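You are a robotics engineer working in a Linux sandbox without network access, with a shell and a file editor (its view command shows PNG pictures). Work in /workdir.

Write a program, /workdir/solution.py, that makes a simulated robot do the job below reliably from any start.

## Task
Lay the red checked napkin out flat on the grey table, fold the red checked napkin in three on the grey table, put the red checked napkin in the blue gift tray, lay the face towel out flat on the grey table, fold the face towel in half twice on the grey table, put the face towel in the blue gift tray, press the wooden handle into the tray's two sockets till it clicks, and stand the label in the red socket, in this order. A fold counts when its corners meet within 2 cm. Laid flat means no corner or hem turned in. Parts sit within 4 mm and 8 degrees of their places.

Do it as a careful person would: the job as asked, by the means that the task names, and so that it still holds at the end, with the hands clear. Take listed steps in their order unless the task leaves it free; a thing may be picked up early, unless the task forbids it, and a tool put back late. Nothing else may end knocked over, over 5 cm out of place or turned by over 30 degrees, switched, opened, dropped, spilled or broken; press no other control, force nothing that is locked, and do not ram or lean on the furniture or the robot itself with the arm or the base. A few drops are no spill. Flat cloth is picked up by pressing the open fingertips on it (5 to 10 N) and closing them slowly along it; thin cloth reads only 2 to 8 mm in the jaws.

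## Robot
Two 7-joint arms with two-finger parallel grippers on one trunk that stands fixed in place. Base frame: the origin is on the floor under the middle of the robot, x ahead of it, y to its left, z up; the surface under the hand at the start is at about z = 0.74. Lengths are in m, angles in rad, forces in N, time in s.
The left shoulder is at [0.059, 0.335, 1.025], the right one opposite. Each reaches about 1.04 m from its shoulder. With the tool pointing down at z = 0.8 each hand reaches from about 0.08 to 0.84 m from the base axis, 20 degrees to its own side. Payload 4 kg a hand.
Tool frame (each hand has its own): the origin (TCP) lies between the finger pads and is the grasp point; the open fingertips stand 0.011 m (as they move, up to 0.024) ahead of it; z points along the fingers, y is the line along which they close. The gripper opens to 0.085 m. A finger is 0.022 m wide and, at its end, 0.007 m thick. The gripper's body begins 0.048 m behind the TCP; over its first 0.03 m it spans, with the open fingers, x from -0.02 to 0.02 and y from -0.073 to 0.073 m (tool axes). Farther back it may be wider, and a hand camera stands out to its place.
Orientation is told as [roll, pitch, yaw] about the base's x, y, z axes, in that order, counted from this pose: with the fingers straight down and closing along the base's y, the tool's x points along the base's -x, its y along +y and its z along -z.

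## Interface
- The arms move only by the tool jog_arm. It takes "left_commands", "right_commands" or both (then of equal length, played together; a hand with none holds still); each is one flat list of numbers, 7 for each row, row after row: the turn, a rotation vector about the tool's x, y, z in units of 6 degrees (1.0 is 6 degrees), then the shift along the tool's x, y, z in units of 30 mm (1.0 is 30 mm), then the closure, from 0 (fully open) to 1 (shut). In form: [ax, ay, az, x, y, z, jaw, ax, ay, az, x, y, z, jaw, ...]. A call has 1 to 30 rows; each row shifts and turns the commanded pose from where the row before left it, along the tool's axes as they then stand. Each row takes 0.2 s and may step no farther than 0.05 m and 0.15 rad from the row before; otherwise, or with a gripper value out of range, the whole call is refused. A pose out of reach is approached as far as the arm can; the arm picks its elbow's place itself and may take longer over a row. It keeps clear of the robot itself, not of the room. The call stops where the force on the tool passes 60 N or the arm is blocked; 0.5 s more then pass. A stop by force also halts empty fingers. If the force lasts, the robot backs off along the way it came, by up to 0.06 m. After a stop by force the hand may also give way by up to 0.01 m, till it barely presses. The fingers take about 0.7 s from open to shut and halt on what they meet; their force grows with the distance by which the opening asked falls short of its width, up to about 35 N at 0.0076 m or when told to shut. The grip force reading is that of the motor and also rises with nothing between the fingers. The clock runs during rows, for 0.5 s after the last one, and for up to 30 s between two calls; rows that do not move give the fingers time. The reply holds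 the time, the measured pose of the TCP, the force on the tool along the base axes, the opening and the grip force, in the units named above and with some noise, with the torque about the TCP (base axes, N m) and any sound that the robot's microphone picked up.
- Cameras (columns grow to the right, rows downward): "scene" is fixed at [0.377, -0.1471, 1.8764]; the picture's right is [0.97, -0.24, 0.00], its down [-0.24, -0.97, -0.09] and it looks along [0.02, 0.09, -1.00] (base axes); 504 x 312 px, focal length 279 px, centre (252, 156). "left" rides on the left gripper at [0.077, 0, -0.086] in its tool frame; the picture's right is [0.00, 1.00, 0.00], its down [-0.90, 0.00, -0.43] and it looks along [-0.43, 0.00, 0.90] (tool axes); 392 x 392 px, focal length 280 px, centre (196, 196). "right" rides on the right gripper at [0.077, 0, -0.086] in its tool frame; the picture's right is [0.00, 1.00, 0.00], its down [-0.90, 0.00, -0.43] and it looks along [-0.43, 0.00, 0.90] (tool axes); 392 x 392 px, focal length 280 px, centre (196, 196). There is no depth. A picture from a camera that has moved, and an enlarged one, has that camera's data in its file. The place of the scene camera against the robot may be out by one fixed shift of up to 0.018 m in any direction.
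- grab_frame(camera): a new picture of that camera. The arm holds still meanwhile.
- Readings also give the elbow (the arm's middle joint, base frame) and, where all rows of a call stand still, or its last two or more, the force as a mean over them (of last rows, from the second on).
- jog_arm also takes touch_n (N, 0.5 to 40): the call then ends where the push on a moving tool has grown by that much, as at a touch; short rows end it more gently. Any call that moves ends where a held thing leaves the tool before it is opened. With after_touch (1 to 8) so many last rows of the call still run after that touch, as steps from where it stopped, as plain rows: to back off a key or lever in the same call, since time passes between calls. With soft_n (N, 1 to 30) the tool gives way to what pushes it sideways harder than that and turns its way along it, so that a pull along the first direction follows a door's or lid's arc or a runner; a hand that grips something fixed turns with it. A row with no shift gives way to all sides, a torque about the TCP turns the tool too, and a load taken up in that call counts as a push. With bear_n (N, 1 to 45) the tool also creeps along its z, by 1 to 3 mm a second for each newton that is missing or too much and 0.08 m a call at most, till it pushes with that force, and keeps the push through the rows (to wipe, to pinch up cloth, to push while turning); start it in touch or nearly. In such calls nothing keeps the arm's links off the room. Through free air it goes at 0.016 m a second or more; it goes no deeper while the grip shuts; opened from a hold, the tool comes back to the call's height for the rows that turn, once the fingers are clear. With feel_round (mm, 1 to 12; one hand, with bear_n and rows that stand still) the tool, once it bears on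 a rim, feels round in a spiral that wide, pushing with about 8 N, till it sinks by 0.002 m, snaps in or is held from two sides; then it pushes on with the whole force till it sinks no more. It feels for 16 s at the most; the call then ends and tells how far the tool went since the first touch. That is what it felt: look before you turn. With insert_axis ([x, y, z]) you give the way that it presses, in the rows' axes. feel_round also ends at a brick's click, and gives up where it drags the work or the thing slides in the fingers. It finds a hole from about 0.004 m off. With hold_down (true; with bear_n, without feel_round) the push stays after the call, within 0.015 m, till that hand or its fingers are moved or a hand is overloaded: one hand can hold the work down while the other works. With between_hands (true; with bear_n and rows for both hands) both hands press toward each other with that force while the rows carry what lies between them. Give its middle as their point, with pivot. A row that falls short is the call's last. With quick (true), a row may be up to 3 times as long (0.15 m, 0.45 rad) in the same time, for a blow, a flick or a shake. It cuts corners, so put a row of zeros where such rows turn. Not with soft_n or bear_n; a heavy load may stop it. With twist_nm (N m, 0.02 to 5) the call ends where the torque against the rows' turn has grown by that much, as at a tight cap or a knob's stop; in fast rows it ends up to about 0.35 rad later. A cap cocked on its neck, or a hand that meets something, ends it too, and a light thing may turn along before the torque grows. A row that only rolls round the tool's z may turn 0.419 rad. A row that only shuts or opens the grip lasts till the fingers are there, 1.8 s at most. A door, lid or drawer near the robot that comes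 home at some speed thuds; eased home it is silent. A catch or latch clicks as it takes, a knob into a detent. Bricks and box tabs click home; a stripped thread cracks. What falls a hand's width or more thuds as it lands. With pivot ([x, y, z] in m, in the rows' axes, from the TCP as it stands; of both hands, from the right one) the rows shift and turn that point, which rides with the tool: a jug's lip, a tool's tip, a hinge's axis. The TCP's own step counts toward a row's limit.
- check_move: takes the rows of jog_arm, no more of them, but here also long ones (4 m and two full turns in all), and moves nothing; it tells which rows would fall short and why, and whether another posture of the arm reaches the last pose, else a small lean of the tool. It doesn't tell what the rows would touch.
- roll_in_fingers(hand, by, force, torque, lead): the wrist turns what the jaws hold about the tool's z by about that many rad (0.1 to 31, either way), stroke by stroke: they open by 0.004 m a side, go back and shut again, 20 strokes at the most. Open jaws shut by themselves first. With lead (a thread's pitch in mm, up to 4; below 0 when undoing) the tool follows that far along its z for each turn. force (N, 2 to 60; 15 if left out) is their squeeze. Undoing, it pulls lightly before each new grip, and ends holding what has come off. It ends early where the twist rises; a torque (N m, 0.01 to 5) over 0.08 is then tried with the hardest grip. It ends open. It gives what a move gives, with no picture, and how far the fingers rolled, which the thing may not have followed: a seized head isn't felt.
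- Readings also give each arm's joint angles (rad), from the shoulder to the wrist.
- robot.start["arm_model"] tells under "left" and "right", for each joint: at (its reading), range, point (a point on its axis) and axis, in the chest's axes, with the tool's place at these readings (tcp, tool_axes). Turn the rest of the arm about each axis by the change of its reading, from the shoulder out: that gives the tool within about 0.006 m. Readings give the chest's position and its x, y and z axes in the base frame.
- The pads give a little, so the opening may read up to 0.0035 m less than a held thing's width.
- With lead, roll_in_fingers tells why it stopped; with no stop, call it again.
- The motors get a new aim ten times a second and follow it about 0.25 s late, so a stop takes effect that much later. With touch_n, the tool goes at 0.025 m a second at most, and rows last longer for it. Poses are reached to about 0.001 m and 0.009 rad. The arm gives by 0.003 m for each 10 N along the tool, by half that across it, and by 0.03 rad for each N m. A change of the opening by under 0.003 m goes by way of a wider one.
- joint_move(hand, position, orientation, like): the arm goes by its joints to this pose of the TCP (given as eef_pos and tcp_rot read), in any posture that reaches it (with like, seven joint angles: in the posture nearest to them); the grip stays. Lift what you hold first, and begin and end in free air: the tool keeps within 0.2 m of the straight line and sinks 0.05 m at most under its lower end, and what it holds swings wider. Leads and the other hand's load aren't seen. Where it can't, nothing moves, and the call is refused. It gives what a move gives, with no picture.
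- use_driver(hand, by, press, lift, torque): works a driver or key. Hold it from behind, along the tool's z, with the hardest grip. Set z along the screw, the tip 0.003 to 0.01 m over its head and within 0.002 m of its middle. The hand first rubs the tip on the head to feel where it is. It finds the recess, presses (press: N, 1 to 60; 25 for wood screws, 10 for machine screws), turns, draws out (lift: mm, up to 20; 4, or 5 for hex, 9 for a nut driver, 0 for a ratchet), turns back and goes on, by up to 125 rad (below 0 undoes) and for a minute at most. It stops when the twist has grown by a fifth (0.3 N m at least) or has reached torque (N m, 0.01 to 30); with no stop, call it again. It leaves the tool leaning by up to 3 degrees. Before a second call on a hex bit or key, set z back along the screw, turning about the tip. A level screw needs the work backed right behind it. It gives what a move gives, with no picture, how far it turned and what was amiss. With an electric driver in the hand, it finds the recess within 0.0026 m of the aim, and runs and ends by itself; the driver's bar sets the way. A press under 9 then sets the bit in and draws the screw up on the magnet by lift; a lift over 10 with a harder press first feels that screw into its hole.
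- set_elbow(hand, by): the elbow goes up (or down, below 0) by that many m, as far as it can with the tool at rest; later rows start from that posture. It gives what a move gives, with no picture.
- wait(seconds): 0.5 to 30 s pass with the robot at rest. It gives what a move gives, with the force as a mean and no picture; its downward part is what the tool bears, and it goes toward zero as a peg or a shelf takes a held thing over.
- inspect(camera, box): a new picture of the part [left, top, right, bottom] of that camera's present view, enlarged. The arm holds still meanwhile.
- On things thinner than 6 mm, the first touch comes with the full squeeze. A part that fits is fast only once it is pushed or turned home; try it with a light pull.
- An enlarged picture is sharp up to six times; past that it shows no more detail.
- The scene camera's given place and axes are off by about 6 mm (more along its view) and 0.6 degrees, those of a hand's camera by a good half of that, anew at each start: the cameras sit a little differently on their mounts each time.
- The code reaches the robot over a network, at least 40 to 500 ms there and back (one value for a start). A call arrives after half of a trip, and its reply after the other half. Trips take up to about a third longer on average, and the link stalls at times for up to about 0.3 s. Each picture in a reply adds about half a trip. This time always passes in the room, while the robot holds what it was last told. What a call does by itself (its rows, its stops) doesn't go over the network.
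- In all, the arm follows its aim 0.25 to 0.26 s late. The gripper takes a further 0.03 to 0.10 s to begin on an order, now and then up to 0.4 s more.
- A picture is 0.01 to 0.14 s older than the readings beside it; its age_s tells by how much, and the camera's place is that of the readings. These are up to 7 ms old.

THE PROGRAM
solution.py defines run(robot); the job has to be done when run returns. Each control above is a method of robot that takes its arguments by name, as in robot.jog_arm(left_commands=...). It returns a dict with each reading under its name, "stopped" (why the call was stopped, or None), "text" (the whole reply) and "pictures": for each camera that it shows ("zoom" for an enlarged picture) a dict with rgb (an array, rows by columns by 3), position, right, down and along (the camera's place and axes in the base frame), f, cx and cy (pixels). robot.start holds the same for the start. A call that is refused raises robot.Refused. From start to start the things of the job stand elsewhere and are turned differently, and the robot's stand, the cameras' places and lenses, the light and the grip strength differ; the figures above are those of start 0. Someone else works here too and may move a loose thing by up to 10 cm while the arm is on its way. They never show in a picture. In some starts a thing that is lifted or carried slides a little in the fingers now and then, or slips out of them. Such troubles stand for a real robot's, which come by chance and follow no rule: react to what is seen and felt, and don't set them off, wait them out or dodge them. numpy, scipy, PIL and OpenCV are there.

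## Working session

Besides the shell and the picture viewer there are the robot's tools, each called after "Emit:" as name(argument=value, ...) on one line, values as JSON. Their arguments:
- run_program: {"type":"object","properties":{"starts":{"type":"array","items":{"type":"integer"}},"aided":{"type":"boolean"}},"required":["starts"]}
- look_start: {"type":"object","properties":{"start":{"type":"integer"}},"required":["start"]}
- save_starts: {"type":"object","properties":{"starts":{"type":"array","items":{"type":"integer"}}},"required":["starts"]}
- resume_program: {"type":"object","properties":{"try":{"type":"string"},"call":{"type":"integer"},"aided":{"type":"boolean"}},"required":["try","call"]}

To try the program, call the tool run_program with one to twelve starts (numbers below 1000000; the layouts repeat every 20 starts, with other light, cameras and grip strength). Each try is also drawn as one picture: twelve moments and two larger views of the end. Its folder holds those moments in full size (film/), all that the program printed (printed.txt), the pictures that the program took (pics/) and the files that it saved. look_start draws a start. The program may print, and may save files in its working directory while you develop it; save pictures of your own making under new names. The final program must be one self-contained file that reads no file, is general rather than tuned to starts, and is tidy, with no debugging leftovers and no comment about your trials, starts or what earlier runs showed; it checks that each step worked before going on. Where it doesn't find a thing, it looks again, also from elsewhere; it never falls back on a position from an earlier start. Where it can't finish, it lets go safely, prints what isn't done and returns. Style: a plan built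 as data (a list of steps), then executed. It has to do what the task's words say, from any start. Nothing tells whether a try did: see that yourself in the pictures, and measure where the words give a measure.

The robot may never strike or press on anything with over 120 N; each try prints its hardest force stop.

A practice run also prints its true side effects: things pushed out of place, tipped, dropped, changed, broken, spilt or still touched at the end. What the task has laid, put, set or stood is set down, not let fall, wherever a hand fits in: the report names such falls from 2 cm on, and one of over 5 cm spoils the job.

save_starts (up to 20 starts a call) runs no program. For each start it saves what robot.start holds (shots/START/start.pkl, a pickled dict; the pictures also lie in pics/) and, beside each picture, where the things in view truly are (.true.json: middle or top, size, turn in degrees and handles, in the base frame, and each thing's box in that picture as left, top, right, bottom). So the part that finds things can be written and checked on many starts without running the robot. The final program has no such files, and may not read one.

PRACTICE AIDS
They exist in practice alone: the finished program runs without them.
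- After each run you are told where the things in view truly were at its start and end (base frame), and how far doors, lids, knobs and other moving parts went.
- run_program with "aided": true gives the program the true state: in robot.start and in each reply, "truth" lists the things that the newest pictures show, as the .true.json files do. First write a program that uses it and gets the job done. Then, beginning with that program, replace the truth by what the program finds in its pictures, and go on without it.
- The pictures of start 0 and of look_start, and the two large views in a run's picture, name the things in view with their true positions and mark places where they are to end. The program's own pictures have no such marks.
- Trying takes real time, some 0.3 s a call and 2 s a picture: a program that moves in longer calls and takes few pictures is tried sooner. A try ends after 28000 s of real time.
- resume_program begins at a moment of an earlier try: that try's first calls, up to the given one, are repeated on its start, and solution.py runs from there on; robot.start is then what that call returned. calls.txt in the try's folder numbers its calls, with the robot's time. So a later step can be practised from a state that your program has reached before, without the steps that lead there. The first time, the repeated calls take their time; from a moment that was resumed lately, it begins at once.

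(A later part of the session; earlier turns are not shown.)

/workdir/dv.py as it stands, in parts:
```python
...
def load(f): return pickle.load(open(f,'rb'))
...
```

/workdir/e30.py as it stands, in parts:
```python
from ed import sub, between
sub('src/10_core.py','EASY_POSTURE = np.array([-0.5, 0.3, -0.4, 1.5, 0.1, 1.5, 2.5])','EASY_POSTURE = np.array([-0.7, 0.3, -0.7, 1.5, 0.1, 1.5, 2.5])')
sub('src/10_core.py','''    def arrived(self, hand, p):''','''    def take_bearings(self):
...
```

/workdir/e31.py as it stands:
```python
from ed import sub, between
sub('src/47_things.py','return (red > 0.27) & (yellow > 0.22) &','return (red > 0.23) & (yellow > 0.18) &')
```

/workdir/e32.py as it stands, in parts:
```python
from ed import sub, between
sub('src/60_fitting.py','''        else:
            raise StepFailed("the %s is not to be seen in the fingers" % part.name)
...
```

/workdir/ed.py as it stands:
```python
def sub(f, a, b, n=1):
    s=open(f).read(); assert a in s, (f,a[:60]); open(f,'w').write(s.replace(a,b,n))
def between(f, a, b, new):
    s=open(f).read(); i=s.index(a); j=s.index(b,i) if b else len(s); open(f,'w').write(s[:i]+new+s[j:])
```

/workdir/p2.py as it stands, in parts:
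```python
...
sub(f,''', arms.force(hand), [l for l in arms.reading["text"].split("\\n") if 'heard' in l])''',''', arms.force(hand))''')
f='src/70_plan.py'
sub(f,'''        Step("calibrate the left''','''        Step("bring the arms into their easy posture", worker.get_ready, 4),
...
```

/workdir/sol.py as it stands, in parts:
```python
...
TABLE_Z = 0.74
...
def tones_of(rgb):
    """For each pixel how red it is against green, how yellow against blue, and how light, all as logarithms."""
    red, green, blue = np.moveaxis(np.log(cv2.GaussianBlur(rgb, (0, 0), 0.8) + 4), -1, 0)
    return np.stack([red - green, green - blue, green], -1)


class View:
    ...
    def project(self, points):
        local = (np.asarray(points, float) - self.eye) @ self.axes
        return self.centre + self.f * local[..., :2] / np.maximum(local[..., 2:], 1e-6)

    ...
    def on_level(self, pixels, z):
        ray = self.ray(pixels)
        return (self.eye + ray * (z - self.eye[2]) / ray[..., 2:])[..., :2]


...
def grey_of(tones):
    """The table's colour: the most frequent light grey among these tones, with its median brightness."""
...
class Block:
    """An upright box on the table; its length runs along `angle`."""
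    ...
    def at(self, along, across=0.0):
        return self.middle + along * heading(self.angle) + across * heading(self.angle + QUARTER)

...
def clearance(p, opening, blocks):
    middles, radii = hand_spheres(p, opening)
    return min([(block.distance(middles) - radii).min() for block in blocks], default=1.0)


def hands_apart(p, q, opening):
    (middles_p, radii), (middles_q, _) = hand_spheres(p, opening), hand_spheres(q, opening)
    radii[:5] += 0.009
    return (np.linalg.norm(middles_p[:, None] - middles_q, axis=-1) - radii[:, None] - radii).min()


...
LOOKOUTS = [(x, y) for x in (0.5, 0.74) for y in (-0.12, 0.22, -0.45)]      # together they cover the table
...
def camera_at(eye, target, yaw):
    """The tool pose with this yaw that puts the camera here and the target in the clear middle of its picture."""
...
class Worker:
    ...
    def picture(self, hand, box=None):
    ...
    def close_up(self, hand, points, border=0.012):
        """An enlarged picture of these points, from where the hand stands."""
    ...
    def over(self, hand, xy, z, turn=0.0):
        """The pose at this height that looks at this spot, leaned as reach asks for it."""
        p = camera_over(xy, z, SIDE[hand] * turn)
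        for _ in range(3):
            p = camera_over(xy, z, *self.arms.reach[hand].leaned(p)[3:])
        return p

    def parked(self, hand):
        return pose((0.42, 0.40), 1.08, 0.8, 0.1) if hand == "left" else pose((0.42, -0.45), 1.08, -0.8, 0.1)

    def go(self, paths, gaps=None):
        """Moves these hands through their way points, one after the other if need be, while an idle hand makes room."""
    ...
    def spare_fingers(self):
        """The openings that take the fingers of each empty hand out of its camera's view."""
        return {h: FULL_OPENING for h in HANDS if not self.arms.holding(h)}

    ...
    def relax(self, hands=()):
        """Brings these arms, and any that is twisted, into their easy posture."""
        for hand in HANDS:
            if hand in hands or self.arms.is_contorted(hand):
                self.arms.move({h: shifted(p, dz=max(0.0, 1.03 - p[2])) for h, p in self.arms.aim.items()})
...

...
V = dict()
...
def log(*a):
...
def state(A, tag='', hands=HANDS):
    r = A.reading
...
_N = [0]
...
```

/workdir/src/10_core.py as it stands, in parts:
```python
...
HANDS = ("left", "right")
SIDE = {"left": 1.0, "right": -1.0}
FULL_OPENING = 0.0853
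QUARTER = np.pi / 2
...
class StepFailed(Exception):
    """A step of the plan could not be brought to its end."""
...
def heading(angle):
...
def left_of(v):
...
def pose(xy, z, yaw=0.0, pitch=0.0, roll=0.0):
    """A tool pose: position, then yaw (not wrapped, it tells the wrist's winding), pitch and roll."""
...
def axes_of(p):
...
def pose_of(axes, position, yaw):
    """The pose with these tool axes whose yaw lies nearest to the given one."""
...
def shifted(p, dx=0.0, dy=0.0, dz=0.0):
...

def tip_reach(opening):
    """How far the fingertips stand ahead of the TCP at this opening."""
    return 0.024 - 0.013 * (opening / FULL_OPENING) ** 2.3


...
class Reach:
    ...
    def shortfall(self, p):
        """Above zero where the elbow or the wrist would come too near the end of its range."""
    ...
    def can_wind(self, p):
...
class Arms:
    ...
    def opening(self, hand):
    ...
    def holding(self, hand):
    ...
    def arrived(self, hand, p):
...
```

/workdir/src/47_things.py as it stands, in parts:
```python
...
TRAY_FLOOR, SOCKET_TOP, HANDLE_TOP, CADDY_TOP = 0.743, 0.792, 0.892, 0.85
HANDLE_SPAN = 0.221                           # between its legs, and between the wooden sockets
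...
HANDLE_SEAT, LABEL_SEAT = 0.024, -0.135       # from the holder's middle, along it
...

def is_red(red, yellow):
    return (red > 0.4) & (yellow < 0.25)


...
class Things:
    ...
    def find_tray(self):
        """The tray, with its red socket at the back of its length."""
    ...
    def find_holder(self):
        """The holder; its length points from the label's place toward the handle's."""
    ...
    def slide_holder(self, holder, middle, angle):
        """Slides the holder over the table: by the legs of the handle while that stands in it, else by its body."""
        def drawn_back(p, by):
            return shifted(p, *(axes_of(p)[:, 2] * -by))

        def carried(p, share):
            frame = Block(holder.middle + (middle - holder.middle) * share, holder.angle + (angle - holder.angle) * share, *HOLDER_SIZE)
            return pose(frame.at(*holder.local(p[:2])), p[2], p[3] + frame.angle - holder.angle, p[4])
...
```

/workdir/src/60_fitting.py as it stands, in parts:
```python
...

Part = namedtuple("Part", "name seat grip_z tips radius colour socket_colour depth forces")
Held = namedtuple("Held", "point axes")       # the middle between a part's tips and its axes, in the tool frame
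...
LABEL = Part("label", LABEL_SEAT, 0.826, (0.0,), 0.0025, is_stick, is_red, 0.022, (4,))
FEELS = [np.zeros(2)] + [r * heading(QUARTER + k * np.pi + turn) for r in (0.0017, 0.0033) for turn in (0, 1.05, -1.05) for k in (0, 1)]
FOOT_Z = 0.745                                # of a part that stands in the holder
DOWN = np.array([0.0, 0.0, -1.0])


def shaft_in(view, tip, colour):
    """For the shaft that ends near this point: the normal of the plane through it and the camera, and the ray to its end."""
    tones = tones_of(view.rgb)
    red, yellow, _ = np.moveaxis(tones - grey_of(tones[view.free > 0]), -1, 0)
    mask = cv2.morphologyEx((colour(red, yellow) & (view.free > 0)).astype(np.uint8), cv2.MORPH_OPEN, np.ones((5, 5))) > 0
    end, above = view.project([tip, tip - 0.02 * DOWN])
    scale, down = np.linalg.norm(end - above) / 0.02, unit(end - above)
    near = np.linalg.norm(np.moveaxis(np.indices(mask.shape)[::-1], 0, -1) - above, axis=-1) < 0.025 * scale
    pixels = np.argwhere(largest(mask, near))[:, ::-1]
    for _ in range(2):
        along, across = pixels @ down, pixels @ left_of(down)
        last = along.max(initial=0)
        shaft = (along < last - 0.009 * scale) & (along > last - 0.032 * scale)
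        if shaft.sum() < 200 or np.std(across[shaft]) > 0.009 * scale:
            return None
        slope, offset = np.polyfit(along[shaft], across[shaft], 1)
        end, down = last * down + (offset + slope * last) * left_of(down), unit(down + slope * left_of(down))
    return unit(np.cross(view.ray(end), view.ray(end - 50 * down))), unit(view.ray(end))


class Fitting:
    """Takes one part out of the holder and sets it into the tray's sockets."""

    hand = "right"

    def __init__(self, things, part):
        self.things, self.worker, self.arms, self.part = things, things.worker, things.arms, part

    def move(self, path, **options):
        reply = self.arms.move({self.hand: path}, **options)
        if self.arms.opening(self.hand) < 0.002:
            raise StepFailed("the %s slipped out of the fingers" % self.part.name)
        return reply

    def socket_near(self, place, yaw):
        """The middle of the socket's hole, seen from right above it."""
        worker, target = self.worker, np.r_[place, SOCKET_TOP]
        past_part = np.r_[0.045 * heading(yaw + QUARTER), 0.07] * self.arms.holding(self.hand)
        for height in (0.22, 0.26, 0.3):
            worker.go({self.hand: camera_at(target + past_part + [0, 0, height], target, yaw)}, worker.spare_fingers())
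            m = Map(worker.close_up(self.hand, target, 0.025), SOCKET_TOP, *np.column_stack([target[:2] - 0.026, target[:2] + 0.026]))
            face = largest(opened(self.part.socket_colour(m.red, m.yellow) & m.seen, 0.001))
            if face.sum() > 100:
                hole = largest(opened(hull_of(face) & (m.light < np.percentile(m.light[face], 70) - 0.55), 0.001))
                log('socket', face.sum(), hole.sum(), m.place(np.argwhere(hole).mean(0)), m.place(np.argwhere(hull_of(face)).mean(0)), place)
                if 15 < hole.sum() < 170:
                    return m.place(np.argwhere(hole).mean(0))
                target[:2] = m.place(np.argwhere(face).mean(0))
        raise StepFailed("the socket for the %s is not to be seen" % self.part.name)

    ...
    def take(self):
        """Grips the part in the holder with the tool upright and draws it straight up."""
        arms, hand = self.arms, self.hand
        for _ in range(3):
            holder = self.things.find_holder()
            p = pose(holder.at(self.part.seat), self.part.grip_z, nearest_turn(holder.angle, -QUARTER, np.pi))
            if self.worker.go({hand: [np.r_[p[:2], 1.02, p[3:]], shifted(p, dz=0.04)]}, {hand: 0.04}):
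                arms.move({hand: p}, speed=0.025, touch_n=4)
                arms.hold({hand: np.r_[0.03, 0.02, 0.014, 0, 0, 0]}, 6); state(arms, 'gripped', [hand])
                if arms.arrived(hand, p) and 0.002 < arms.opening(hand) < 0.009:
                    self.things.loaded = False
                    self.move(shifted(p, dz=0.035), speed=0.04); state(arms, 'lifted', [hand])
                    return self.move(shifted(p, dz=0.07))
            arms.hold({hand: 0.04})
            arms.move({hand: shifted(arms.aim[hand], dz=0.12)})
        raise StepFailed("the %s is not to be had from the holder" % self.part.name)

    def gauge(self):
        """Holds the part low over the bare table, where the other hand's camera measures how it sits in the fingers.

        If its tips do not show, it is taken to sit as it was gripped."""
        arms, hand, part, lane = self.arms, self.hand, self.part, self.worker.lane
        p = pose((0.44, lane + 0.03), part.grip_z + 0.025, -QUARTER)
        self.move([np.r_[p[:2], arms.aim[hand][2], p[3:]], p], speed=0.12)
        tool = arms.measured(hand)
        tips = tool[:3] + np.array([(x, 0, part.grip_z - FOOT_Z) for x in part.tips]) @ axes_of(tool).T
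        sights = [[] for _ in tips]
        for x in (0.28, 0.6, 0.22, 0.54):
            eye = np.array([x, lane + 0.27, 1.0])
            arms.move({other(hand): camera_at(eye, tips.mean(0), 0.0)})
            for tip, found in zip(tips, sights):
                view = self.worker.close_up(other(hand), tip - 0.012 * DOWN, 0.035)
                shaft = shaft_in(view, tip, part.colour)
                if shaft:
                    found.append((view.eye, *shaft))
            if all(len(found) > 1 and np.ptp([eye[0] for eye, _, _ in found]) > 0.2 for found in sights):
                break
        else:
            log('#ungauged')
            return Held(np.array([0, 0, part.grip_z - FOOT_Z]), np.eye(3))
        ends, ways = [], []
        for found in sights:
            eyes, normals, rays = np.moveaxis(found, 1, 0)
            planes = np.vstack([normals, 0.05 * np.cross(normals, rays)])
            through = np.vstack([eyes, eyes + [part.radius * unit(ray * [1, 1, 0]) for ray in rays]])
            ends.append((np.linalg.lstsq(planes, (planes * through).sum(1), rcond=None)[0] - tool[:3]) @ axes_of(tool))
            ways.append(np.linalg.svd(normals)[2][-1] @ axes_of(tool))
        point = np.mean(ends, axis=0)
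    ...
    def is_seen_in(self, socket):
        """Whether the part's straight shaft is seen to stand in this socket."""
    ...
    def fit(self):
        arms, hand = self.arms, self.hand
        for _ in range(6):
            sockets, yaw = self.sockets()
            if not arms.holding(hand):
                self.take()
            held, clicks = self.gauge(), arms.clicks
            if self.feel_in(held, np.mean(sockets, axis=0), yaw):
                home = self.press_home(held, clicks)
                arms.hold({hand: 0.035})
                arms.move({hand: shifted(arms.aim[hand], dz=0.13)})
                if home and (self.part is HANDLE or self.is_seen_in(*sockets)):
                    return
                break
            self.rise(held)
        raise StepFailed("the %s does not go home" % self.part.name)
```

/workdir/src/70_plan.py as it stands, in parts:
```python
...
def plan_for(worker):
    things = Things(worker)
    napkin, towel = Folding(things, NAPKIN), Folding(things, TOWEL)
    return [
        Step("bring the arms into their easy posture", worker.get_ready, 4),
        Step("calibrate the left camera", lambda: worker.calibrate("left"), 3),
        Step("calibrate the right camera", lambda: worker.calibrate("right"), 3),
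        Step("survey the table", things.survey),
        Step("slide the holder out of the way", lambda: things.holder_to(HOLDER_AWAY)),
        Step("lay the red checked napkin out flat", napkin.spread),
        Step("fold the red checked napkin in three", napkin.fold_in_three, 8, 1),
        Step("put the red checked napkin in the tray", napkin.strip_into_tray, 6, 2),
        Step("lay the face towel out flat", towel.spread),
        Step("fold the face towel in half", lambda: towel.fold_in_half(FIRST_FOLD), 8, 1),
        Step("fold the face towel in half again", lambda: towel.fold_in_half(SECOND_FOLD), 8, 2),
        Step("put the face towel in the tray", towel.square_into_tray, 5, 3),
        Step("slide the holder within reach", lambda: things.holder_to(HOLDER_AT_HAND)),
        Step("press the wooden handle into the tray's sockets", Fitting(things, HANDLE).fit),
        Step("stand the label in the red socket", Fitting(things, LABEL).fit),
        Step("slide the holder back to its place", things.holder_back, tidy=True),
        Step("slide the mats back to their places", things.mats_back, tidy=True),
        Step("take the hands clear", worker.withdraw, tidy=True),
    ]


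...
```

View /workdir/tmp/m.png

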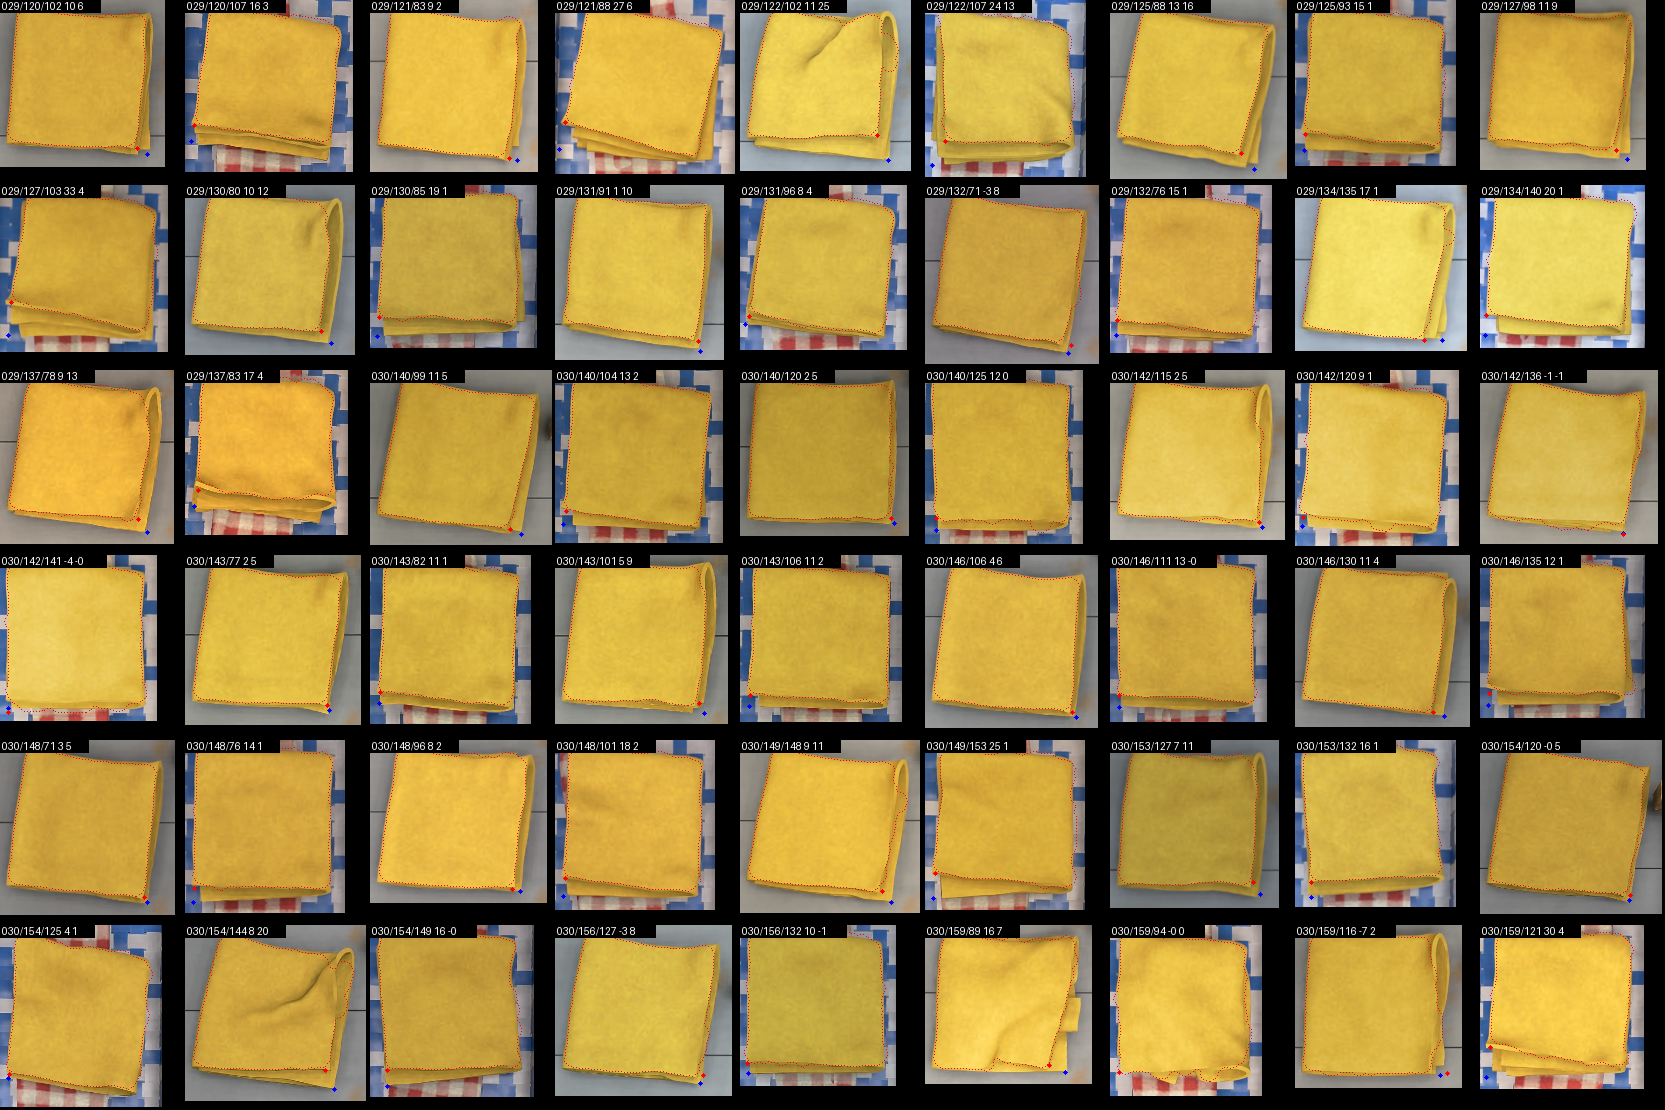

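```bash
cd /workdir; python3 - <<'E'
import glob,re,collections
S=collections.defaultdict(lambda:[0,0])
for d in sorted(glob.glob('/workdir/runs/029_start*')+glob.glob('/workdir/runs/030_start*')):
    step=''; last={}
    for l in open(d+'/log.txt').read().split('\n'):
        w=l.split()
        if '#step' in l: step='napkin' if 'napkin' in l else 'towel'; last={}
        if len(w)>3 and w[1] in('lifted','hang','down') and 'open' in l:
            o=float(re.search(r'open (\S+)',l).group(1))*1e4
            if w[1]=='lifted': last[w[2]]=o
            elif w[2] in last:
                a=last.pop(w[2]); b=[x for x in (0,6,9,12,15,20,30,45) if a>=x][-1]
                S[step,b][0]+=1; S[step,b][1]+=o<6
for k in sorted(S): print(k,S[k])
E
grep -c "miss" runs/02[89]_*/log.txt runs/030*/log.txt | tr '\n' ' '; grep -c " socket " runs/02[789]_*/log.txt | tr '\n' ' '
```

```text
('napkin', 6) [2, 0]
('napkin', 9) [4, 1]
('napkin', 12) [15, 1]
('napkin', 15) [173, 5]
('napkin', 20) [274, 2]
('napkin', 30) [65, 1]
('napkin', 45) [19, 1]
('towel', 0) [3, 3]
('towel', 6) [2, 0]
('towel', 9) [2, 1]
('towel', 20) [22, 9]
('towel', 30) [192, 12]
('towel', 45) [172, 0]
runs/028_start101/log.txt:1 runs/028_start103/log.txt:3 runs/028_start104/log.txt:0 runs/028_start106/log.txt:11 runs/028_start108/log.txt:1 runs/028_start109/log.txt:1 runs/028_start113/log.txt:2 runs/028_start115/log.txt:2 runs/029_start104/log.txt:0 runs/029_start120/log.txt:4 runs/029_start121/log.txt:5 runs/029_start122/log.txt:0 runs/029_start125/log.txt:7 runs/029_start127/log.txt:2 runs/029_start130/log.txt:3 runs/029_start131/log.txt:3 runs/029_start132/log.txt:7 runs/029_start134/log.txt:0 runs/029_start136/log.txt:0 runs/029_start137/log.txt:2 runs/030_start140/log.txt:0 runs/030_start142/log.txt:8 runs/030_start143/log.txt:3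 runs/030_start146/log.txt:5 runs/030_start148/log.txt:4 runs/030_start149/log.txt:4 runs/030_start153/log.txt:0 runs/030_start154/log.txt:2 runs/030_start155/log.txt:0 runs/030_start156/log.txt:5 runs/030_start158/log.txt:0 runs/030_start159/log.txt:2 runs/027_start0/log.txt:3 runs/027_start10/log.txt:3 runs/027_start2/log.txt:3 runs/027_start5/log.txt:3 runs/027_start7/log.txt:3 runs/027_start9/log.txt:2 runs/028_start101/log.txt:6 runs/028_start103/log.txt:6 runs/028_start104/log.txt:0 runs/028_start106/log.txt:6 runs/028_start108/log.txt:6 runs/028_start109/log.txt:6 runs/028_start113/log.txt:3 runs/028_start115/log.txt:3 runs/029_start104/log.txt:0 runs/029_start120/log.txt:3 runs/029_start121/log.txt:3 runs/029_start122/log.txt:4 runs/029_start125/log.txt:3 runs/029_start127/log.txt:3 runs/029_start130/log.txt:3 runs/029_start131/log.txt:3 runs/029_start132/log.txt:3 runs/029_start134/log.txt:4 runs/029_start136/log.txt:0 runs/029_start137/log.txt:3 
```

```bash
cd /workdir; for d in 030_start142 030_start146 030_start156 029_start125 029_start132 029_start121 030_start148 030_start149; do echo $d; sed -n '/press the wooden/,/slide the holder back/p' runs/$d/log.txt | grep "gauge\|miss\|depth\|pressed\|#step\|heard\|ungauged" | cut -c7-130 | awk '/^miss/{m=sprintf("(%.1f %.1f)",substr($2,2),$3);next} /^depth/{printf "%s d%.1f; ",m,$2*1000;next} /^gauge/{print;next} /^pressed/{print "P",$2,$3;next}'; done
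```

```text
030_start142
gauge [[-108.5515, 0.785, 137.9053], [111.7622, 2.4164, 138.028]] [[0.0112, -0.0007, -0.9999], [-0.024, -0.0078, -0.9997]]
(-0.5 -0.4) d-3.8; (-0.4 2.0) d-4.2; (-0.7 -0.7) d-4.3; (-0.4 0.1) d-3.9; (2.1 0.2) d-4.0; (0.5 0.8) d29.4; P 20 0.0295
gauge [[0.5703, 0.725, 80.4501]] [[0.0864, 0.0013, -0.9963]]
(0.1 0.2) d-5.3; (0.1 1.7) d20.7; P 4 0.0209
030_start146
gauge [[-110.6758, -0.7382, 137.8846], [111.2137, -0.9773, 136.2468]] [[0.0104, -0.0005, -0.9999], [0.0038, 0.0035, -1.0]]
(-0.7 -0.7) d-4.2; (-0.1 1.6) d-4.3; (-0.7 -0.9) d-3.5; (0.1 1.0) d28.9; P 20 0.0338
gauge [[2.8303, -1.0079, 80.8726]] [[-0.0731, -0.0011, -0.9973]]
(-0.2 0.1) d21.2; P 4 0.0212
030_start156
gauge [[-109.1371, 0.8425, 139.4986], [112.1271, 0.9266, 138.2272]] [[0.0054, 0.0017, -1.0], [0.0025, -0.0019, -1.0]]
(0.5 0.1) d-3.9; (1.4 2.2) d-4.6; (-0.7 -1.9) d-4.6; (-0.2 1.7) d29.0; P 20 0.0293
gauge [[3.4713, 0.6866, 77.1367]] [[-0.1045, 0.0078, -0.9945]]
(-0.0 0.6) d20.9; P 4 0.0211
029_start125
gauge [[-106.3572, 1.8101, 138.6146], [114.9254, 2.1772, 136.7328]] [[0.0001, -0.0034, -1.0], [-0.0037, 0.0004, -1.0]]
(-0.1 0.3) d-4.1; (-0.2 1.9) d-4.1; (0.7 -0.8) d-4.2; (-1.4 1.6) d-4.4; (0.6 -0.2) d-4.3; (2.5 0.4) d29.3; P 20 0.0294
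gauge [[2.3352, 1.0161, 75.6093]] [[-0.0831, 0.0033, -0.9965]]
(0.0 -0.1) d22.0; P 4 0.0219
029_start132
gauge [[-107.7619, 1.4857, 137.9417], [110.8661, 1.3279, 139.8584]] [[0.0172, -0.0061, -0.9998], [0.0141, 0.0023, -0.9999]]
(-0.3 -1.0) d29.8; P 20 0.0299
gauge [[2.1845, 2.0225, 73.2416]] [[0.0828, -0.0108, -0.9965]]
(-0.3 0.3) d-5.1; (-0.4 2.1) d-5.3; (1.0 -2.7) d-5.2; (-1.8 0.5) d-5.2; (1.6 -1.0) d-5.1; (0.9 1.1) d20.8; P 4 0.0209
029_start121
gauge [[-109.1408, -0.7749, 137.735], [111.4972, -0.5612, 136.5787]] [[0.0019, 0.0021, -1.0], [-0.0005, 0.0027, -1.0]]
(0.3 1.4) d-4.9; (0.1 1.1) d-4.4; (0.1 -1.7) d-4.3; (-1.9 0.1) d29.1; P 20 0.0293
gauge [[1.3201, 0.0899, 97.4568]] [[0.0098, -0.0016, -1.0]]
(0.9 0.3) d20.7; P 4 0.0208
030_start148
gauge [[-112.0073, -0.2717, 138.9478], [109.8005, -0.1049, 138.3585]] [[0.0112, -0.0002, -0.9999], [0.0041, -0.001, -1.0]]
(0.0 -0.6) d29.0; P 20 0.0295
gauge [[0.2591, 0.163, 77.6784]] [[0.0797, 0.0001, -0.9968]]
(0.3 0.3) d-5.1; (-0.6 2.2) d-5.0; (-0.4 -2.0) d20.9; P 4 0.021
030_start149
gauge [[-107.5586, -0.1736, 140.1016], [113.8432, -0.2477, 138.0266]] [[0.0055, 0.0027, -1.0], [-0.0041, -0.0002, -1.0]]
(-0.7 0.8) d-4.4; (0.4 1.7) d-4.9; (0.2 -1.0) d29.0; P 20 0.0293
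gauge [[1.0127, 1.7838, 78.2658]] [[0.0845, -0.0193, -0.9962]]
(1.0 0.2) d20.9; P 4 0.021
```

```bash
cd /workdir; cp -r src old/src_030; python3 - <<'E'
from ed import *
f='src/60_fitting.py'
between(f,'Part = namedtuple(','def shaft_in','''# A part's own frame is that of the tool which holds it by its head: x runs across it, y through it and z toward its tips.
Part = namedtuple("Part", "name seat length tips radius colour socket_colour depth forces marks holds")
Mark = namedtuple("Mark", "colour points weight")     # where a colour shows on a part or, with a weight below zero, does not
Held = namedtuple("Held", "point axes")       # the middle between a part's tips and its axes, in the tool frame


def patch(xs, zs):
    return np.array([(x, 0, z) for x in xs for z in zs])


def arches(*offsets):
    """Lines that run along the handle, this far outside its middle line."""
    turns, legs = np.linspace(0, np.pi, 17), np.linspace(0.088, 0.134, 4)
    return np.vstack([line for d in offsets for line in (
        np.c_[(HANDLE_SPAN / 2 + d) * np.cos(turns), 0 * turns, 0.074 - (0.076 + d) * np.sin(turns)],
        patch([HANDLE_SPAN / 2 + d, -HANDLE_SPAN / 2 - d], legs))])


STICK = np.linspace(0.028, 0.075, 10)
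HANDLE = Part("wooden handle", HANDLE_SEAT, 0.138, (-HANDLE_SPAN / 2, HANDLE_SPAN / 2), 0.006, is_dark_wood, is_wood, 0.03, (20, 30, 40),
              marks=[Mark(is_dark_wood, arches(-0.004, 0.004), 1), Mark(is_dark_wood, arches(-0.011, 0.011), -0.7)],
              holds=[(0.1105, 0.1, 0), (-0.1105, 0.1, 0), (0.078, 0.02, 0.97), (-0.078, 0.02, -0.97), (0, -0.002, QUARTER)])
LABEL = Part("label", LABEL_SEAT, 0.078, (0.0,), 0.0025, is_stick, is_red, 0.022, (4,),
             marks=[Mark(is_card, patch(np.linspace(-0.022, 0.022, 6), np.linspace(-0.009, 0.018, 4)), 0.5),
                    Mark(is_card, np.r_[patch([-0.031, 0.031], [-0.007, 0.005, 0.017]), patch([-0.02, -0.01, 0.01, 0.02], [-0.018, 0.027])], -0.45),
                    Mark(is_stick, patch([0], STICK), 0.5), Mark(is_stick, patch([-0.007, 0.007], STICK), -0.45)],
             holds=[(0, 0.048, 0)])
FOOT_Z = 0.748                                # of a part that stands in the holder
DOWN = np.array([0.0, 0.0, -1.0])


def showing(view, colour):
    """Which pixels have this colour."""
    tones = tones_of(view.rgb)
    red, yellow, _ = np.moveaxis(tones - grey_of(tones[view.free > 0]), -1, 0)
    return (colour(red, yellow) & (view.free > 0)).astype(np.uint8)


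''')
sub(f,'''    tones = tones_of(view.rgb)
    red, yellow, _ = np.moveaxis(tones - grey_of(tones[view.free > 0]), -1, 0)
    mask = cv2.morphologyEx((colour(red, yellow) & (view.free > 0)).astype(np.uint8), cv2.MORPH_OPEN, np.ones((5, 5))) > 0
''','''    mask = cv2.morphologyEx(showing(view, colour), cv2.MORPH_OPEN, np.ones((5, 5))) > 0
''')
s=open(f).read(); i=s.index('class Fitting:')
open('src/58_parts.py','w').write(s[:i].rstrip()+'\n')
open(f,'w').write('''

FEELS = [np.zeros(2)] + [r * heading(QUARTER + k * np.pi + turn) for r in (0.0017, 0.0033) for turn in (0, 1.05, -1.05) for k in (0, 1)]


'''+s[i:])
sub(f,'''class Fitting:
    """Takes one part out of the holder and sets it into the tray's sockets."""

    hand = "right"

    def __init__(self, things, part):
        self.things, self.worker, self.arms, self.part = things, things.worker, things.arms, part

    def move(self, path, **options):
        reply = self.arms.move({self.hand: path}, **options)
        if self.arms.opening(self.hand) < 0.002:
            raise StepFailed("the %s slipped out of the fingers" % self.part.name)
        return reply
''','''class Fitting(PartWork):
    """Takes one part out of the holder and sets it into the tray's sockets."""
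''')
sub(f,'''        past_part = np.r_[0.045 * heading(yaw + QUARTER), 0.07] * self.arms.holding(self.hand)
''','''        past_part = np.r_[0.05 * heading(yaw + QUARTER), 0.05] * self.arms.holding(self.hand)
''')
sub(f,'camera_at(target + past_part + [0, 0, height], target, yaw)}','shifted(camera_at(target + [0, 0, height], target, yaw), *past_part)}')
sub(f,'self.part.grip_z, nearest','FOOT_Z + self.part.length, nearest')
sub(f,'''                arms.hold({hand: np.r_[0.03, 0.02, 0.014, 0, 0, 0]}, 6); state(arms, 'gripped', [hand])
                if arms.arrived(hand, p) and 0.002 < arms.opening(hand) < 0.009:
                    self.things.loaded = False
''','''                if self.shut_on_head(p):
                    self.things.loaded, self.loose = False, True
''')
sub(f,'''        p = pose((0.44, lane + 0.03), part.grip_z + 0.025, -QUARTER)''','''        p = pose((0.44, lane + 0.03), TABLE_Z + 0.033 + part.length, -QUARTER)''')
sub(f,'(x, 0, part.grip_z - FOOT_Z) for','(x, 0, part.length) for')
sub(f,'np.array([0, 0, part.grip_z - FOOT_Z])','np.array([0, 0, part.length])')
sub(f,'''            sockets, yaw = self.sockets()
            if not arms.holding(hand):
                self.take()
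''','''            hold = self.make_ready() if self.loose and not arms.holding(hand) else None
            sockets, yaw = self.sockets()
            if hold:
                self.hand_over(hold)
            elif not self.loose:
                self.take()
''')
sub(f,'''                if home and (self.part is HANDLE or self.is_seen_in(*sockets)):
                    return
                break
''','''                self.loose = self.part is LABEL       # pulling at a handle that sticks would lift the tray
                if home and (self.part is HANDLE or self.is_seen_in(*sockets)):
                    return
                break
''')
sub('src/47_things.py','''def is_red(''','''def is_card(red, yellow):
    return (red > 0) & (red < 0.12) & (yellow > 0.05) & (yellow < 0.24)


def is_red(''')
sub('src/47_things.py','''        def drawn_back(p, by):
            return shifted(p, *(axes_of(p)[:, 2] * -by))

''','')
sub('src/10_core.py','''def tip_reach(''','''def drawn_back(p, by):
    return shifted(p, *(axes_of(p)[:, 2] * -by))


def tip_reach(''')
sub('src/70_plan.py','''Fitting(things, HANDLE).fit)''','''Fitting(things, HANDLE).fit, 8)''')
sub('src/70_plan.py','''Fitting(things, LABEL).fit)''','''Fitting(things, LABEL).fit, 8)''')
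open('src/59_fallen.py','w').write('''

def pose_in(views, part, chance):
    """The part's axes and origin that agree best with these views, and how well they do, from 0 to 1."""
    layers = {colour: [cv2.GaussianBlur(showing(view, colour).astype(np.float32), (0, 0), 1.5) for view in views]
              for colour in {mark.colour for mark in part.marks}}

    def shown(colour, points):
        pixels = [view.project(points).astype(np.float32) for view in views]
        return np.array([cv2.remap(layer, at[..., 0], at[..., 1], cv2.INTER_LINEAR) for layer, at in zip(layers[colour], pixels)])

    colour, body, _ = part.marks[0]
    spots, centre = np.argwhere(layers[colour][0] > 0.5)[:, ::-1], body.mean(0)
    if len(spots) == 0:
        return np.eye(3), np.zeros(3), 0.0
    levels = TABLE_Z + 0.004 + 0.16 * chance.random((30000, 1)) ** 2
    seeds = np.c_[views[0].on_level(chance.choice(spots, len(levels)), levels), levels]
    seeds = seeds[chance.choice(np.argsort(-shown(colour, seeds[:, None]).sum(0)[:, 0] - chance.random(len(seeds)))[:6000], len(seeds))]
    turns = Rotation.from_euler("ZXZ", np.c_[chance.uniform(0, 2 * np.pi, len(seeds)), QUARTER * (1 + chance.uniform(-0.7, 1, len(seeds)) ** 3),
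                                             chance.normal(0, 0.06, len(seeds))])
    middles = seeds - turns.apply(chance.choice(body, len(seeds)) - centre)
    for scatter in 0.87 ** np.arange(26):
        placed = [middles[:, None] + (mark.points - centre) @ turns.inv().as_matrix() for mark in part.marks]
        lift = np.zeros((len(middles), 1, 3))
        lift[..., 2] = np.maximum(TABLE_Z + 0.003 - np.hstack(placed[::2])[..., 2].min(1, keepdims=True), 0)
        scores = sum(mark.weight * shown(mark.colour, points + lift).mean((0, 2)) for mark, points in zip(part.marks, placed))
        middles += lift[:, 0]
        best = np.argsort(middles[:, 2] - scores)[:500]
        found = turns[best[0]].as_matrix(), middles[best[0]] - turns[best[0]].apply(centre), float(scores[best[0]])
        jolts = chance.normal(0, scatter, (4000, 6)) * (np.arange(4000) >= 500)[:, None]
        turns, middles = Rotation.from_rotvec(0.1 * jolts[:, :3]) * turns[np.tile(best, 8)], middles[np.tile(best, 8)] + 0.007 * jolts[:, 3:]
    return found


Hold = namedtuple("Hold", "hand pose inner offer")    # inner: the tool's axes and place in the part's frame; None for its head
PINCH_GAP = 0.034


class PartWork:
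    """Carries one part, and brings it back into the right hand if it has fallen."""

    hand = "right"

    def __init__(self, things, part):
        self.things, self.worker, self.arms, self.part = things, things.worker, things.arms, part
        self.loose = False                    # whether it has left the holder and is not yet fast
        self.at = LOOKOUTS[0]                 # where to look first

    def move(self, path, hand=hand, **options):
        reply = self.arms.move({hand: path}, **options)
        self.at = self.arms.aim[hand][:2]
        if self.arms.opening(hand) < 0.002:
            raise StepFailed("the %s slipped out of the fingers" % self.part.name)
        return reply

    def shut_on_head(self, p):
        """Moves the open hand on to this pose, shuts it and tells whether it has the part's head."""
        arms, hand = self.arms, self.hand
        arms.move({hand: p}, speed=0.025, touch_n=4)
        if not arms.arrived(hand, p):
            return False
        arms.hold({hand: np.r_[0.03, 0.02, 0.014, 0, 0, 0]}, 6); state(arms, 'gripped', [hand])
        return 0.002 < arms.opening(hand) < 0.009

    def pose_near(self, place, border):
        """The part's pose, as told by three views of this place."""
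        worker, views = self.worker, []
        hand = "left" if place[1] > 0.04 else "right"
        for offset in ((0, -0.09), (0, 0.09), (0.1, 0)):
            worker.go({hand: worker.over(hand, np.clip(place, (0.34, -0.55), (0.74, 0.38)) + offset, 1.08)}, worker.spare_fingers())
            views.append(worker.close_up(hand, np.r_[place, TABLE_Z + 0.03], border))
        found = pose_in(views, self.part, worker.chance)
        log('#pose', _N[0], found[2], found[1], 'down', found[0][:, 2], 'normal', found[0][:, 1])
        return found

    def locate(self):
        """The part's axes and origin: looked for where it fell, or else all over the table, and then from close by."""
        self.worker.relax()
        for place in [self.at] + LOOKOUTS:
            axes, origin, agreement = self.pose_near(np.array(place), 0.3)
            if agreement > 0.3:
                middle = origin + axes[:, 2] * self.part.length / 2
                axes, origin, agreement = self.pose_near(middle[:2], 1.05 * self.part.length)
                if agreement > 0.5:
                    self.at = middle[:2]
                    return axes * ([-1, -1, 1] if axes[2, 1] > 0 else 1), origin
        raise StepFailed("the %s is nowhere to be seen" % self.part.name)

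    def takeover(self):
        """The pose in which the right hand takes the part's head from the left hand."""
        return pose((0.45, self.worker.lane - 0.02), 0.9, -np.pi, 0, -0.78)

    def holds(self, axes, origin):
        """Yields the ways to take hold: by the head, or by a pinch from above its face, which the left hand may offer to the right."""
        def placed(hand, inner, axes, origin):
            return pose_of(axes @ inner[0], origin + axes @ inner[1], SIDE[hand] * 2.4)

        takeover, reach = self.takeover(), self.arms.reach["left"]
        for flip in (1, -1):
            yield Hold(self.hand, pose_of(axes * [flip, flip, 1], origin, -2.4), None, None)
            for hand, (x, z, angle) in itertools.product(HANDS, self.part.holds):
                along = flip * np.array([np.sin(angle), 0, np.cos(angle)])
                inner = np.column_stack([along, np.cross([0, 1, 0], along), [0, 1, 0]]), np.array([x, -0.021, z])
                offer = placed(hand, inner, axes_of(takeover), takeover[:3])
                apt = (hand == "left" and self.at[1] > self.worker.lane - 0.1 and angle == 0 and reach.can_wind(offer)
                       and reach.shortfall(offer) <= 0 and hands_apart(offer, takeover, PINCH_GAP) > -0.02)
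                yield Hold(hand, placed(hand, inner, axes, origin), inner, offer if apt else None)

    def best_hold(self):
        """Finds the part, and the hold that is within reach, clear of other things and soonest leads to the right hand."""
        tray, holder = self.things.find_tray(), self.things.find_holder()
        neighbour = (Block(holder.at(LABEL_SEAT), 0, 0.05, 0.05, FOOT_Z + LABEL.length + 0.012) if self.part is HANDLE else
                     Block(tray.middle, tray.angle, 0.01, HANDLE_SPAN + 0.014, HANDLE_TOP + 0.016))
        options = []
        for hold in self.holds(*self.locate()):
            p, reach = hold.pose, self.arms.reach[hold.hand]
            lean, room = np.arccos(axes_of(p)[:, 2] @ DOWN), clearance(p, PINCH_GAP, [neighbour, *self.worker.blocks.values()])
            if lean < 0.9 and reach.can_wind(p) and reach.shortfall(p) < 0.025:
                cost = lean + 0.6 * (hold.offer is None) + 20 * max(reach.shortfall(p), 0) + 80 * max(0.008 - room, 0) + 0.05 * abs(p[3])
                options.append((cost + 0.1 * self.worker.chance.normal(), hold))
        if not options:
            raise StepFailed("no hand can reach the " + self.part.name)
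        hold = min(options, key=lambda o: o[0])[1]
        log('#hold', hold.hand, hold.pose, hold.inner and hold.inner[1], hold.offer, min(o[0] for o in options), len(options))
        return hold

    def lift_by(self, hold):
        """Takes this hold and lifts the part; tells whether it came along."""
        arms, hand, p = self.arms, hold.hand, hold.pose
        if self.worker.go({hand: [np.r_[drawn_back(p, 0.06)[:2], 1.04, p[3:]], drawn_back(p, 0.06), drawn_back(p, 0.03)]}, {hand: PINCH_GAP}):
            if hold.inner is None:
                taken = self.shut_on_head(p)
            else:
                if arms.move({hand: drawn_back(p, -0.004)}, speed=0.012, touch_n=2)["stopped"]:
                    arms.move({hand: drawn_back(arms.aim[hand], 0.0012)})
                state(arms, 'touch', [hand])
                arms.hold({hand: np.r_[0.026, 0.018, 0.012, 0.006, 0, 0]}, 6); state(arms, 'pinched', [hand])
                taken = abs(arms.opening(hand) - 2 * self.part.radius) < 0.003
            if taken:
                self.move(shifted(arms.aim[hand], dz=0.03), hand, speed=0.04)
                self.move(shifted(arms.aim[hand], dz=0.07), hand, speed=0.1); state(arms, 'lifted', [hand])
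                return True
            arms.hold({hand: PINCH_GAP})
        arms.move({hand: shifted(arms.aim[hand], dz=0.15)})
        return False

    def lay_down(self, hold):
        """Lays the pinched part flat in the lane, with its head toward the robot as far as the wrist allows."""
        arms, hand = self.arms, hold.hand
        poses = []
        for way in np.array([0, -0.6, 0.6, -1.2]):
            axes = np.column_stack([np.r_[left_of(heading(way)), 0], DOWN, np.r_[heading(way), 0]])
            origin = np.r_[0.44, self.worker.lane, TABLE_Z + 0.003] - axes[:, 2] * self.part.length / 2
            poses.append(pose_of(axes @ hold.inner[0], origin + axes @ hold.inner[1], SIDE[hand] * 2.4))
        p, here = next(filter(arms.reach[hand].can_wind, poses), poses[0]), arms.aim[hand]
        high = max(here[2], HANDLE_TOP + 0.05 if self.part is LABEL and here[1] < self.worker.lane - 0.15 else 0.88)
        self.move([np.r_[here[:2], high, here[3:]], np.r_[p[:2], high, p[3:]], shifted(p, dz=0.03)], hand, speed=0.12)
        self.move(shifted(p, dz=-0.003), hand, speed=0.015, touch_n=2); state(arms, 'laid', [hand])
        arms.hold({hand: PINCH_GAP})
        arms.move({hand: shifted(arms.aim[hand], dz=0.15)})

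    def make_ready(self):
        """Moves the fallen part until the left hand can offer it, and tells that hold; None if the right hand has it by the head."""
        for _ in range(6):
            hold = self.best_hold()
            if hold.offer is not None:
                return hold
            if self.lift_by(hold):
                if hold.inner is None:
                    return None
                self.lay_down(hold)
        raise StepFailed("the %s is not to be picked up again" % self.part.name)

    def hand_over(self, hold):
        """The left hand picks the part up and raises its head, and the right hand takes it from there."""
        arms, takeover = self.arms, self.takeover()
        if not self.lift_by(hold):
            raise StepFailed("the %s is not to be picked up again" % self.part.name)
        self.move([shifted(hold.offer, dz=0.04), hold.offer], "left", speed=0.1, spin=0.5)
        arms.move({self.hand: [drawn_back(takeover, 0.15), drawn_back(takeover, 0.04)]}, {self.hand: 0.05}); state(arms, 'offer')
        if V.get('film'): self.worker.picture('right')
        if not self.shut_on_head(takeover):
            arms.hold({self.hand: 0.05})
            arms.move({self.hand: drawn_back(arms.aim[self.hand], 0.15)})
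            arms.move({self.hand: self.worker.parked(self.hand)})
            self.lay_down(hold)
            raise StepFailed("the %s does not pass from hand to hand" % self.part.name)
        arms.hold({"left": PINCH_GAP})
        arms.move({"left": [drawn_back(hold.offer, 0.06), shifted(drawn_back(hold.offer, 0.15), dy=0.15)]})
        arms.move({"left": self.worker.parked("left")}, {"left": FULL_OPENING})
        self.move(pose(takeover[:2], FOOT_Z + self.part.length + 0.05, -QUARTER), speed=0.1, spin=0.5)
''')
E
cat build.sh; cat mock.py | head -60; python3 -c "
import pickle; print(sorted(pickle.load(open('/workdir/calib.pkl','rb'))))"
```

```text
#!/bin/bash
# usage: build.sh body.py  -> solution.py and sol.py
cat src/[1-8]*.py src/90_dev.py > sol.py
[ -n "$1" ] && cat sol.py $1 > solution.py
python3 -m py_compile sol.py solution.py
"""Dry run: replays kinematics only, with stored pictures, to catch coding errors."""
import sys,pickle,numpy as np,os,glob,runpy,json
from scipy.spatial.transform import Rotation as R
class Refused(Exception): pass
D=np.diag([-1.,1,-1])
class Mock:
    Refused=Refused
    def __init__(s,k,views):
        s.start=pickle.load(open(f'/workdir/shots/{k}/start.pkl','rb')); s.r={a:b for a,b in s.start.items() if a!='pictures'}
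        T=json.load(open(glob.glob(f'/workdir/shots/{k}/pics/*scene.true.json')[0])); s.start['truth']=s.r['truth']=T
        s.views=views; s.n=0; s.k=0
    def rep(s,**k): return dict(s.r,stopped=None,text='',pictures={},**k)
    def jog_arm(s,**k):
        for h in ('left','right'):
            if h+'_commands' not in k: continue
            rows=np.reshape(k[h+'_commands'],(-1,7)); assert 0<len(rows)<=30
            p=np.array(s.r[h+'_eef_pos']); M=R.from_euler('xyz',s.r[h+'_tcp_rot']).as_matrix()@D; q=3 if k.get('quick') else 1
            for r in rows:
                assert np.linalg.norm(r[3:6])*.03<=.05*q and np.linalg.norm(r[:3])*.10472<=.15*q and 0<=r[6]<=1,(h,r)
                p=p+M@r[3:6]*.03; M=M@R.from_rotvec(r[:3]*.10472).as_matrix()
            s.r[h+'_eef_pos']=p.tolist(); s.r[h+'_tcp_rot']=R.from_matrix(M@D).as_euler('xyz').tolist(); s.r[h+'_opening']=max(0.009,0.0853*(1-r[6]))
        return s.rep()
    def joint_move(s,hand,position,orientation,like): s.r[hand+'_eef_pos']=position; s.r[hand+'_tcp_rot']=orientation; return s.rep()
    def wait(s,**k): return s.rep()
    def grab_frame(s,camera):
        r=s.rep()
        if camera=='scene': r['pictures']={'scene':s.start['pictures']['scene']}; return r
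        s.k+=1; r['pictures']={camera:s.pic()}; return r
    def pic(s):
        v=pickle.load(open(s.views[s.k%len(s.views)],'rb'))[0]
        return dict(rgb=v['rgb'],position=v['eye'],right=v['axes'][:,0],down=v['axes'][:,1],along=v['axes'][:,2],f=v['f'],cx=v['centre'][0]+.5,cy=v['centre'][1]+.5)
    def inspect(s,camera,box):
        r=s.rep(); r['pictures']={'zoom':s.pic()}; return r
views=[os.path.abspath(f) for f in sys.argv[2:]]
os.makedirs('/tmp/mock',exist_ok=True); os.chdir('/tmp/mock'); [os.remove(f) for f in glob.glob('*')]
G={'__name__':'sol'}; exec(compile(open('/workdir/solution.py').read(),'solution.py','exec'),G)
if os.environ.get('FLAT'): G['Spreading'].is_flat=G['Spreading'].is_in_lane=lambda s,o,*a:True
G['run'](Mock(int(sys.argv[1]),views))
[0, 1, 2, 3, 4, 5, 6, 7, 8, 9, 10, 11]
```

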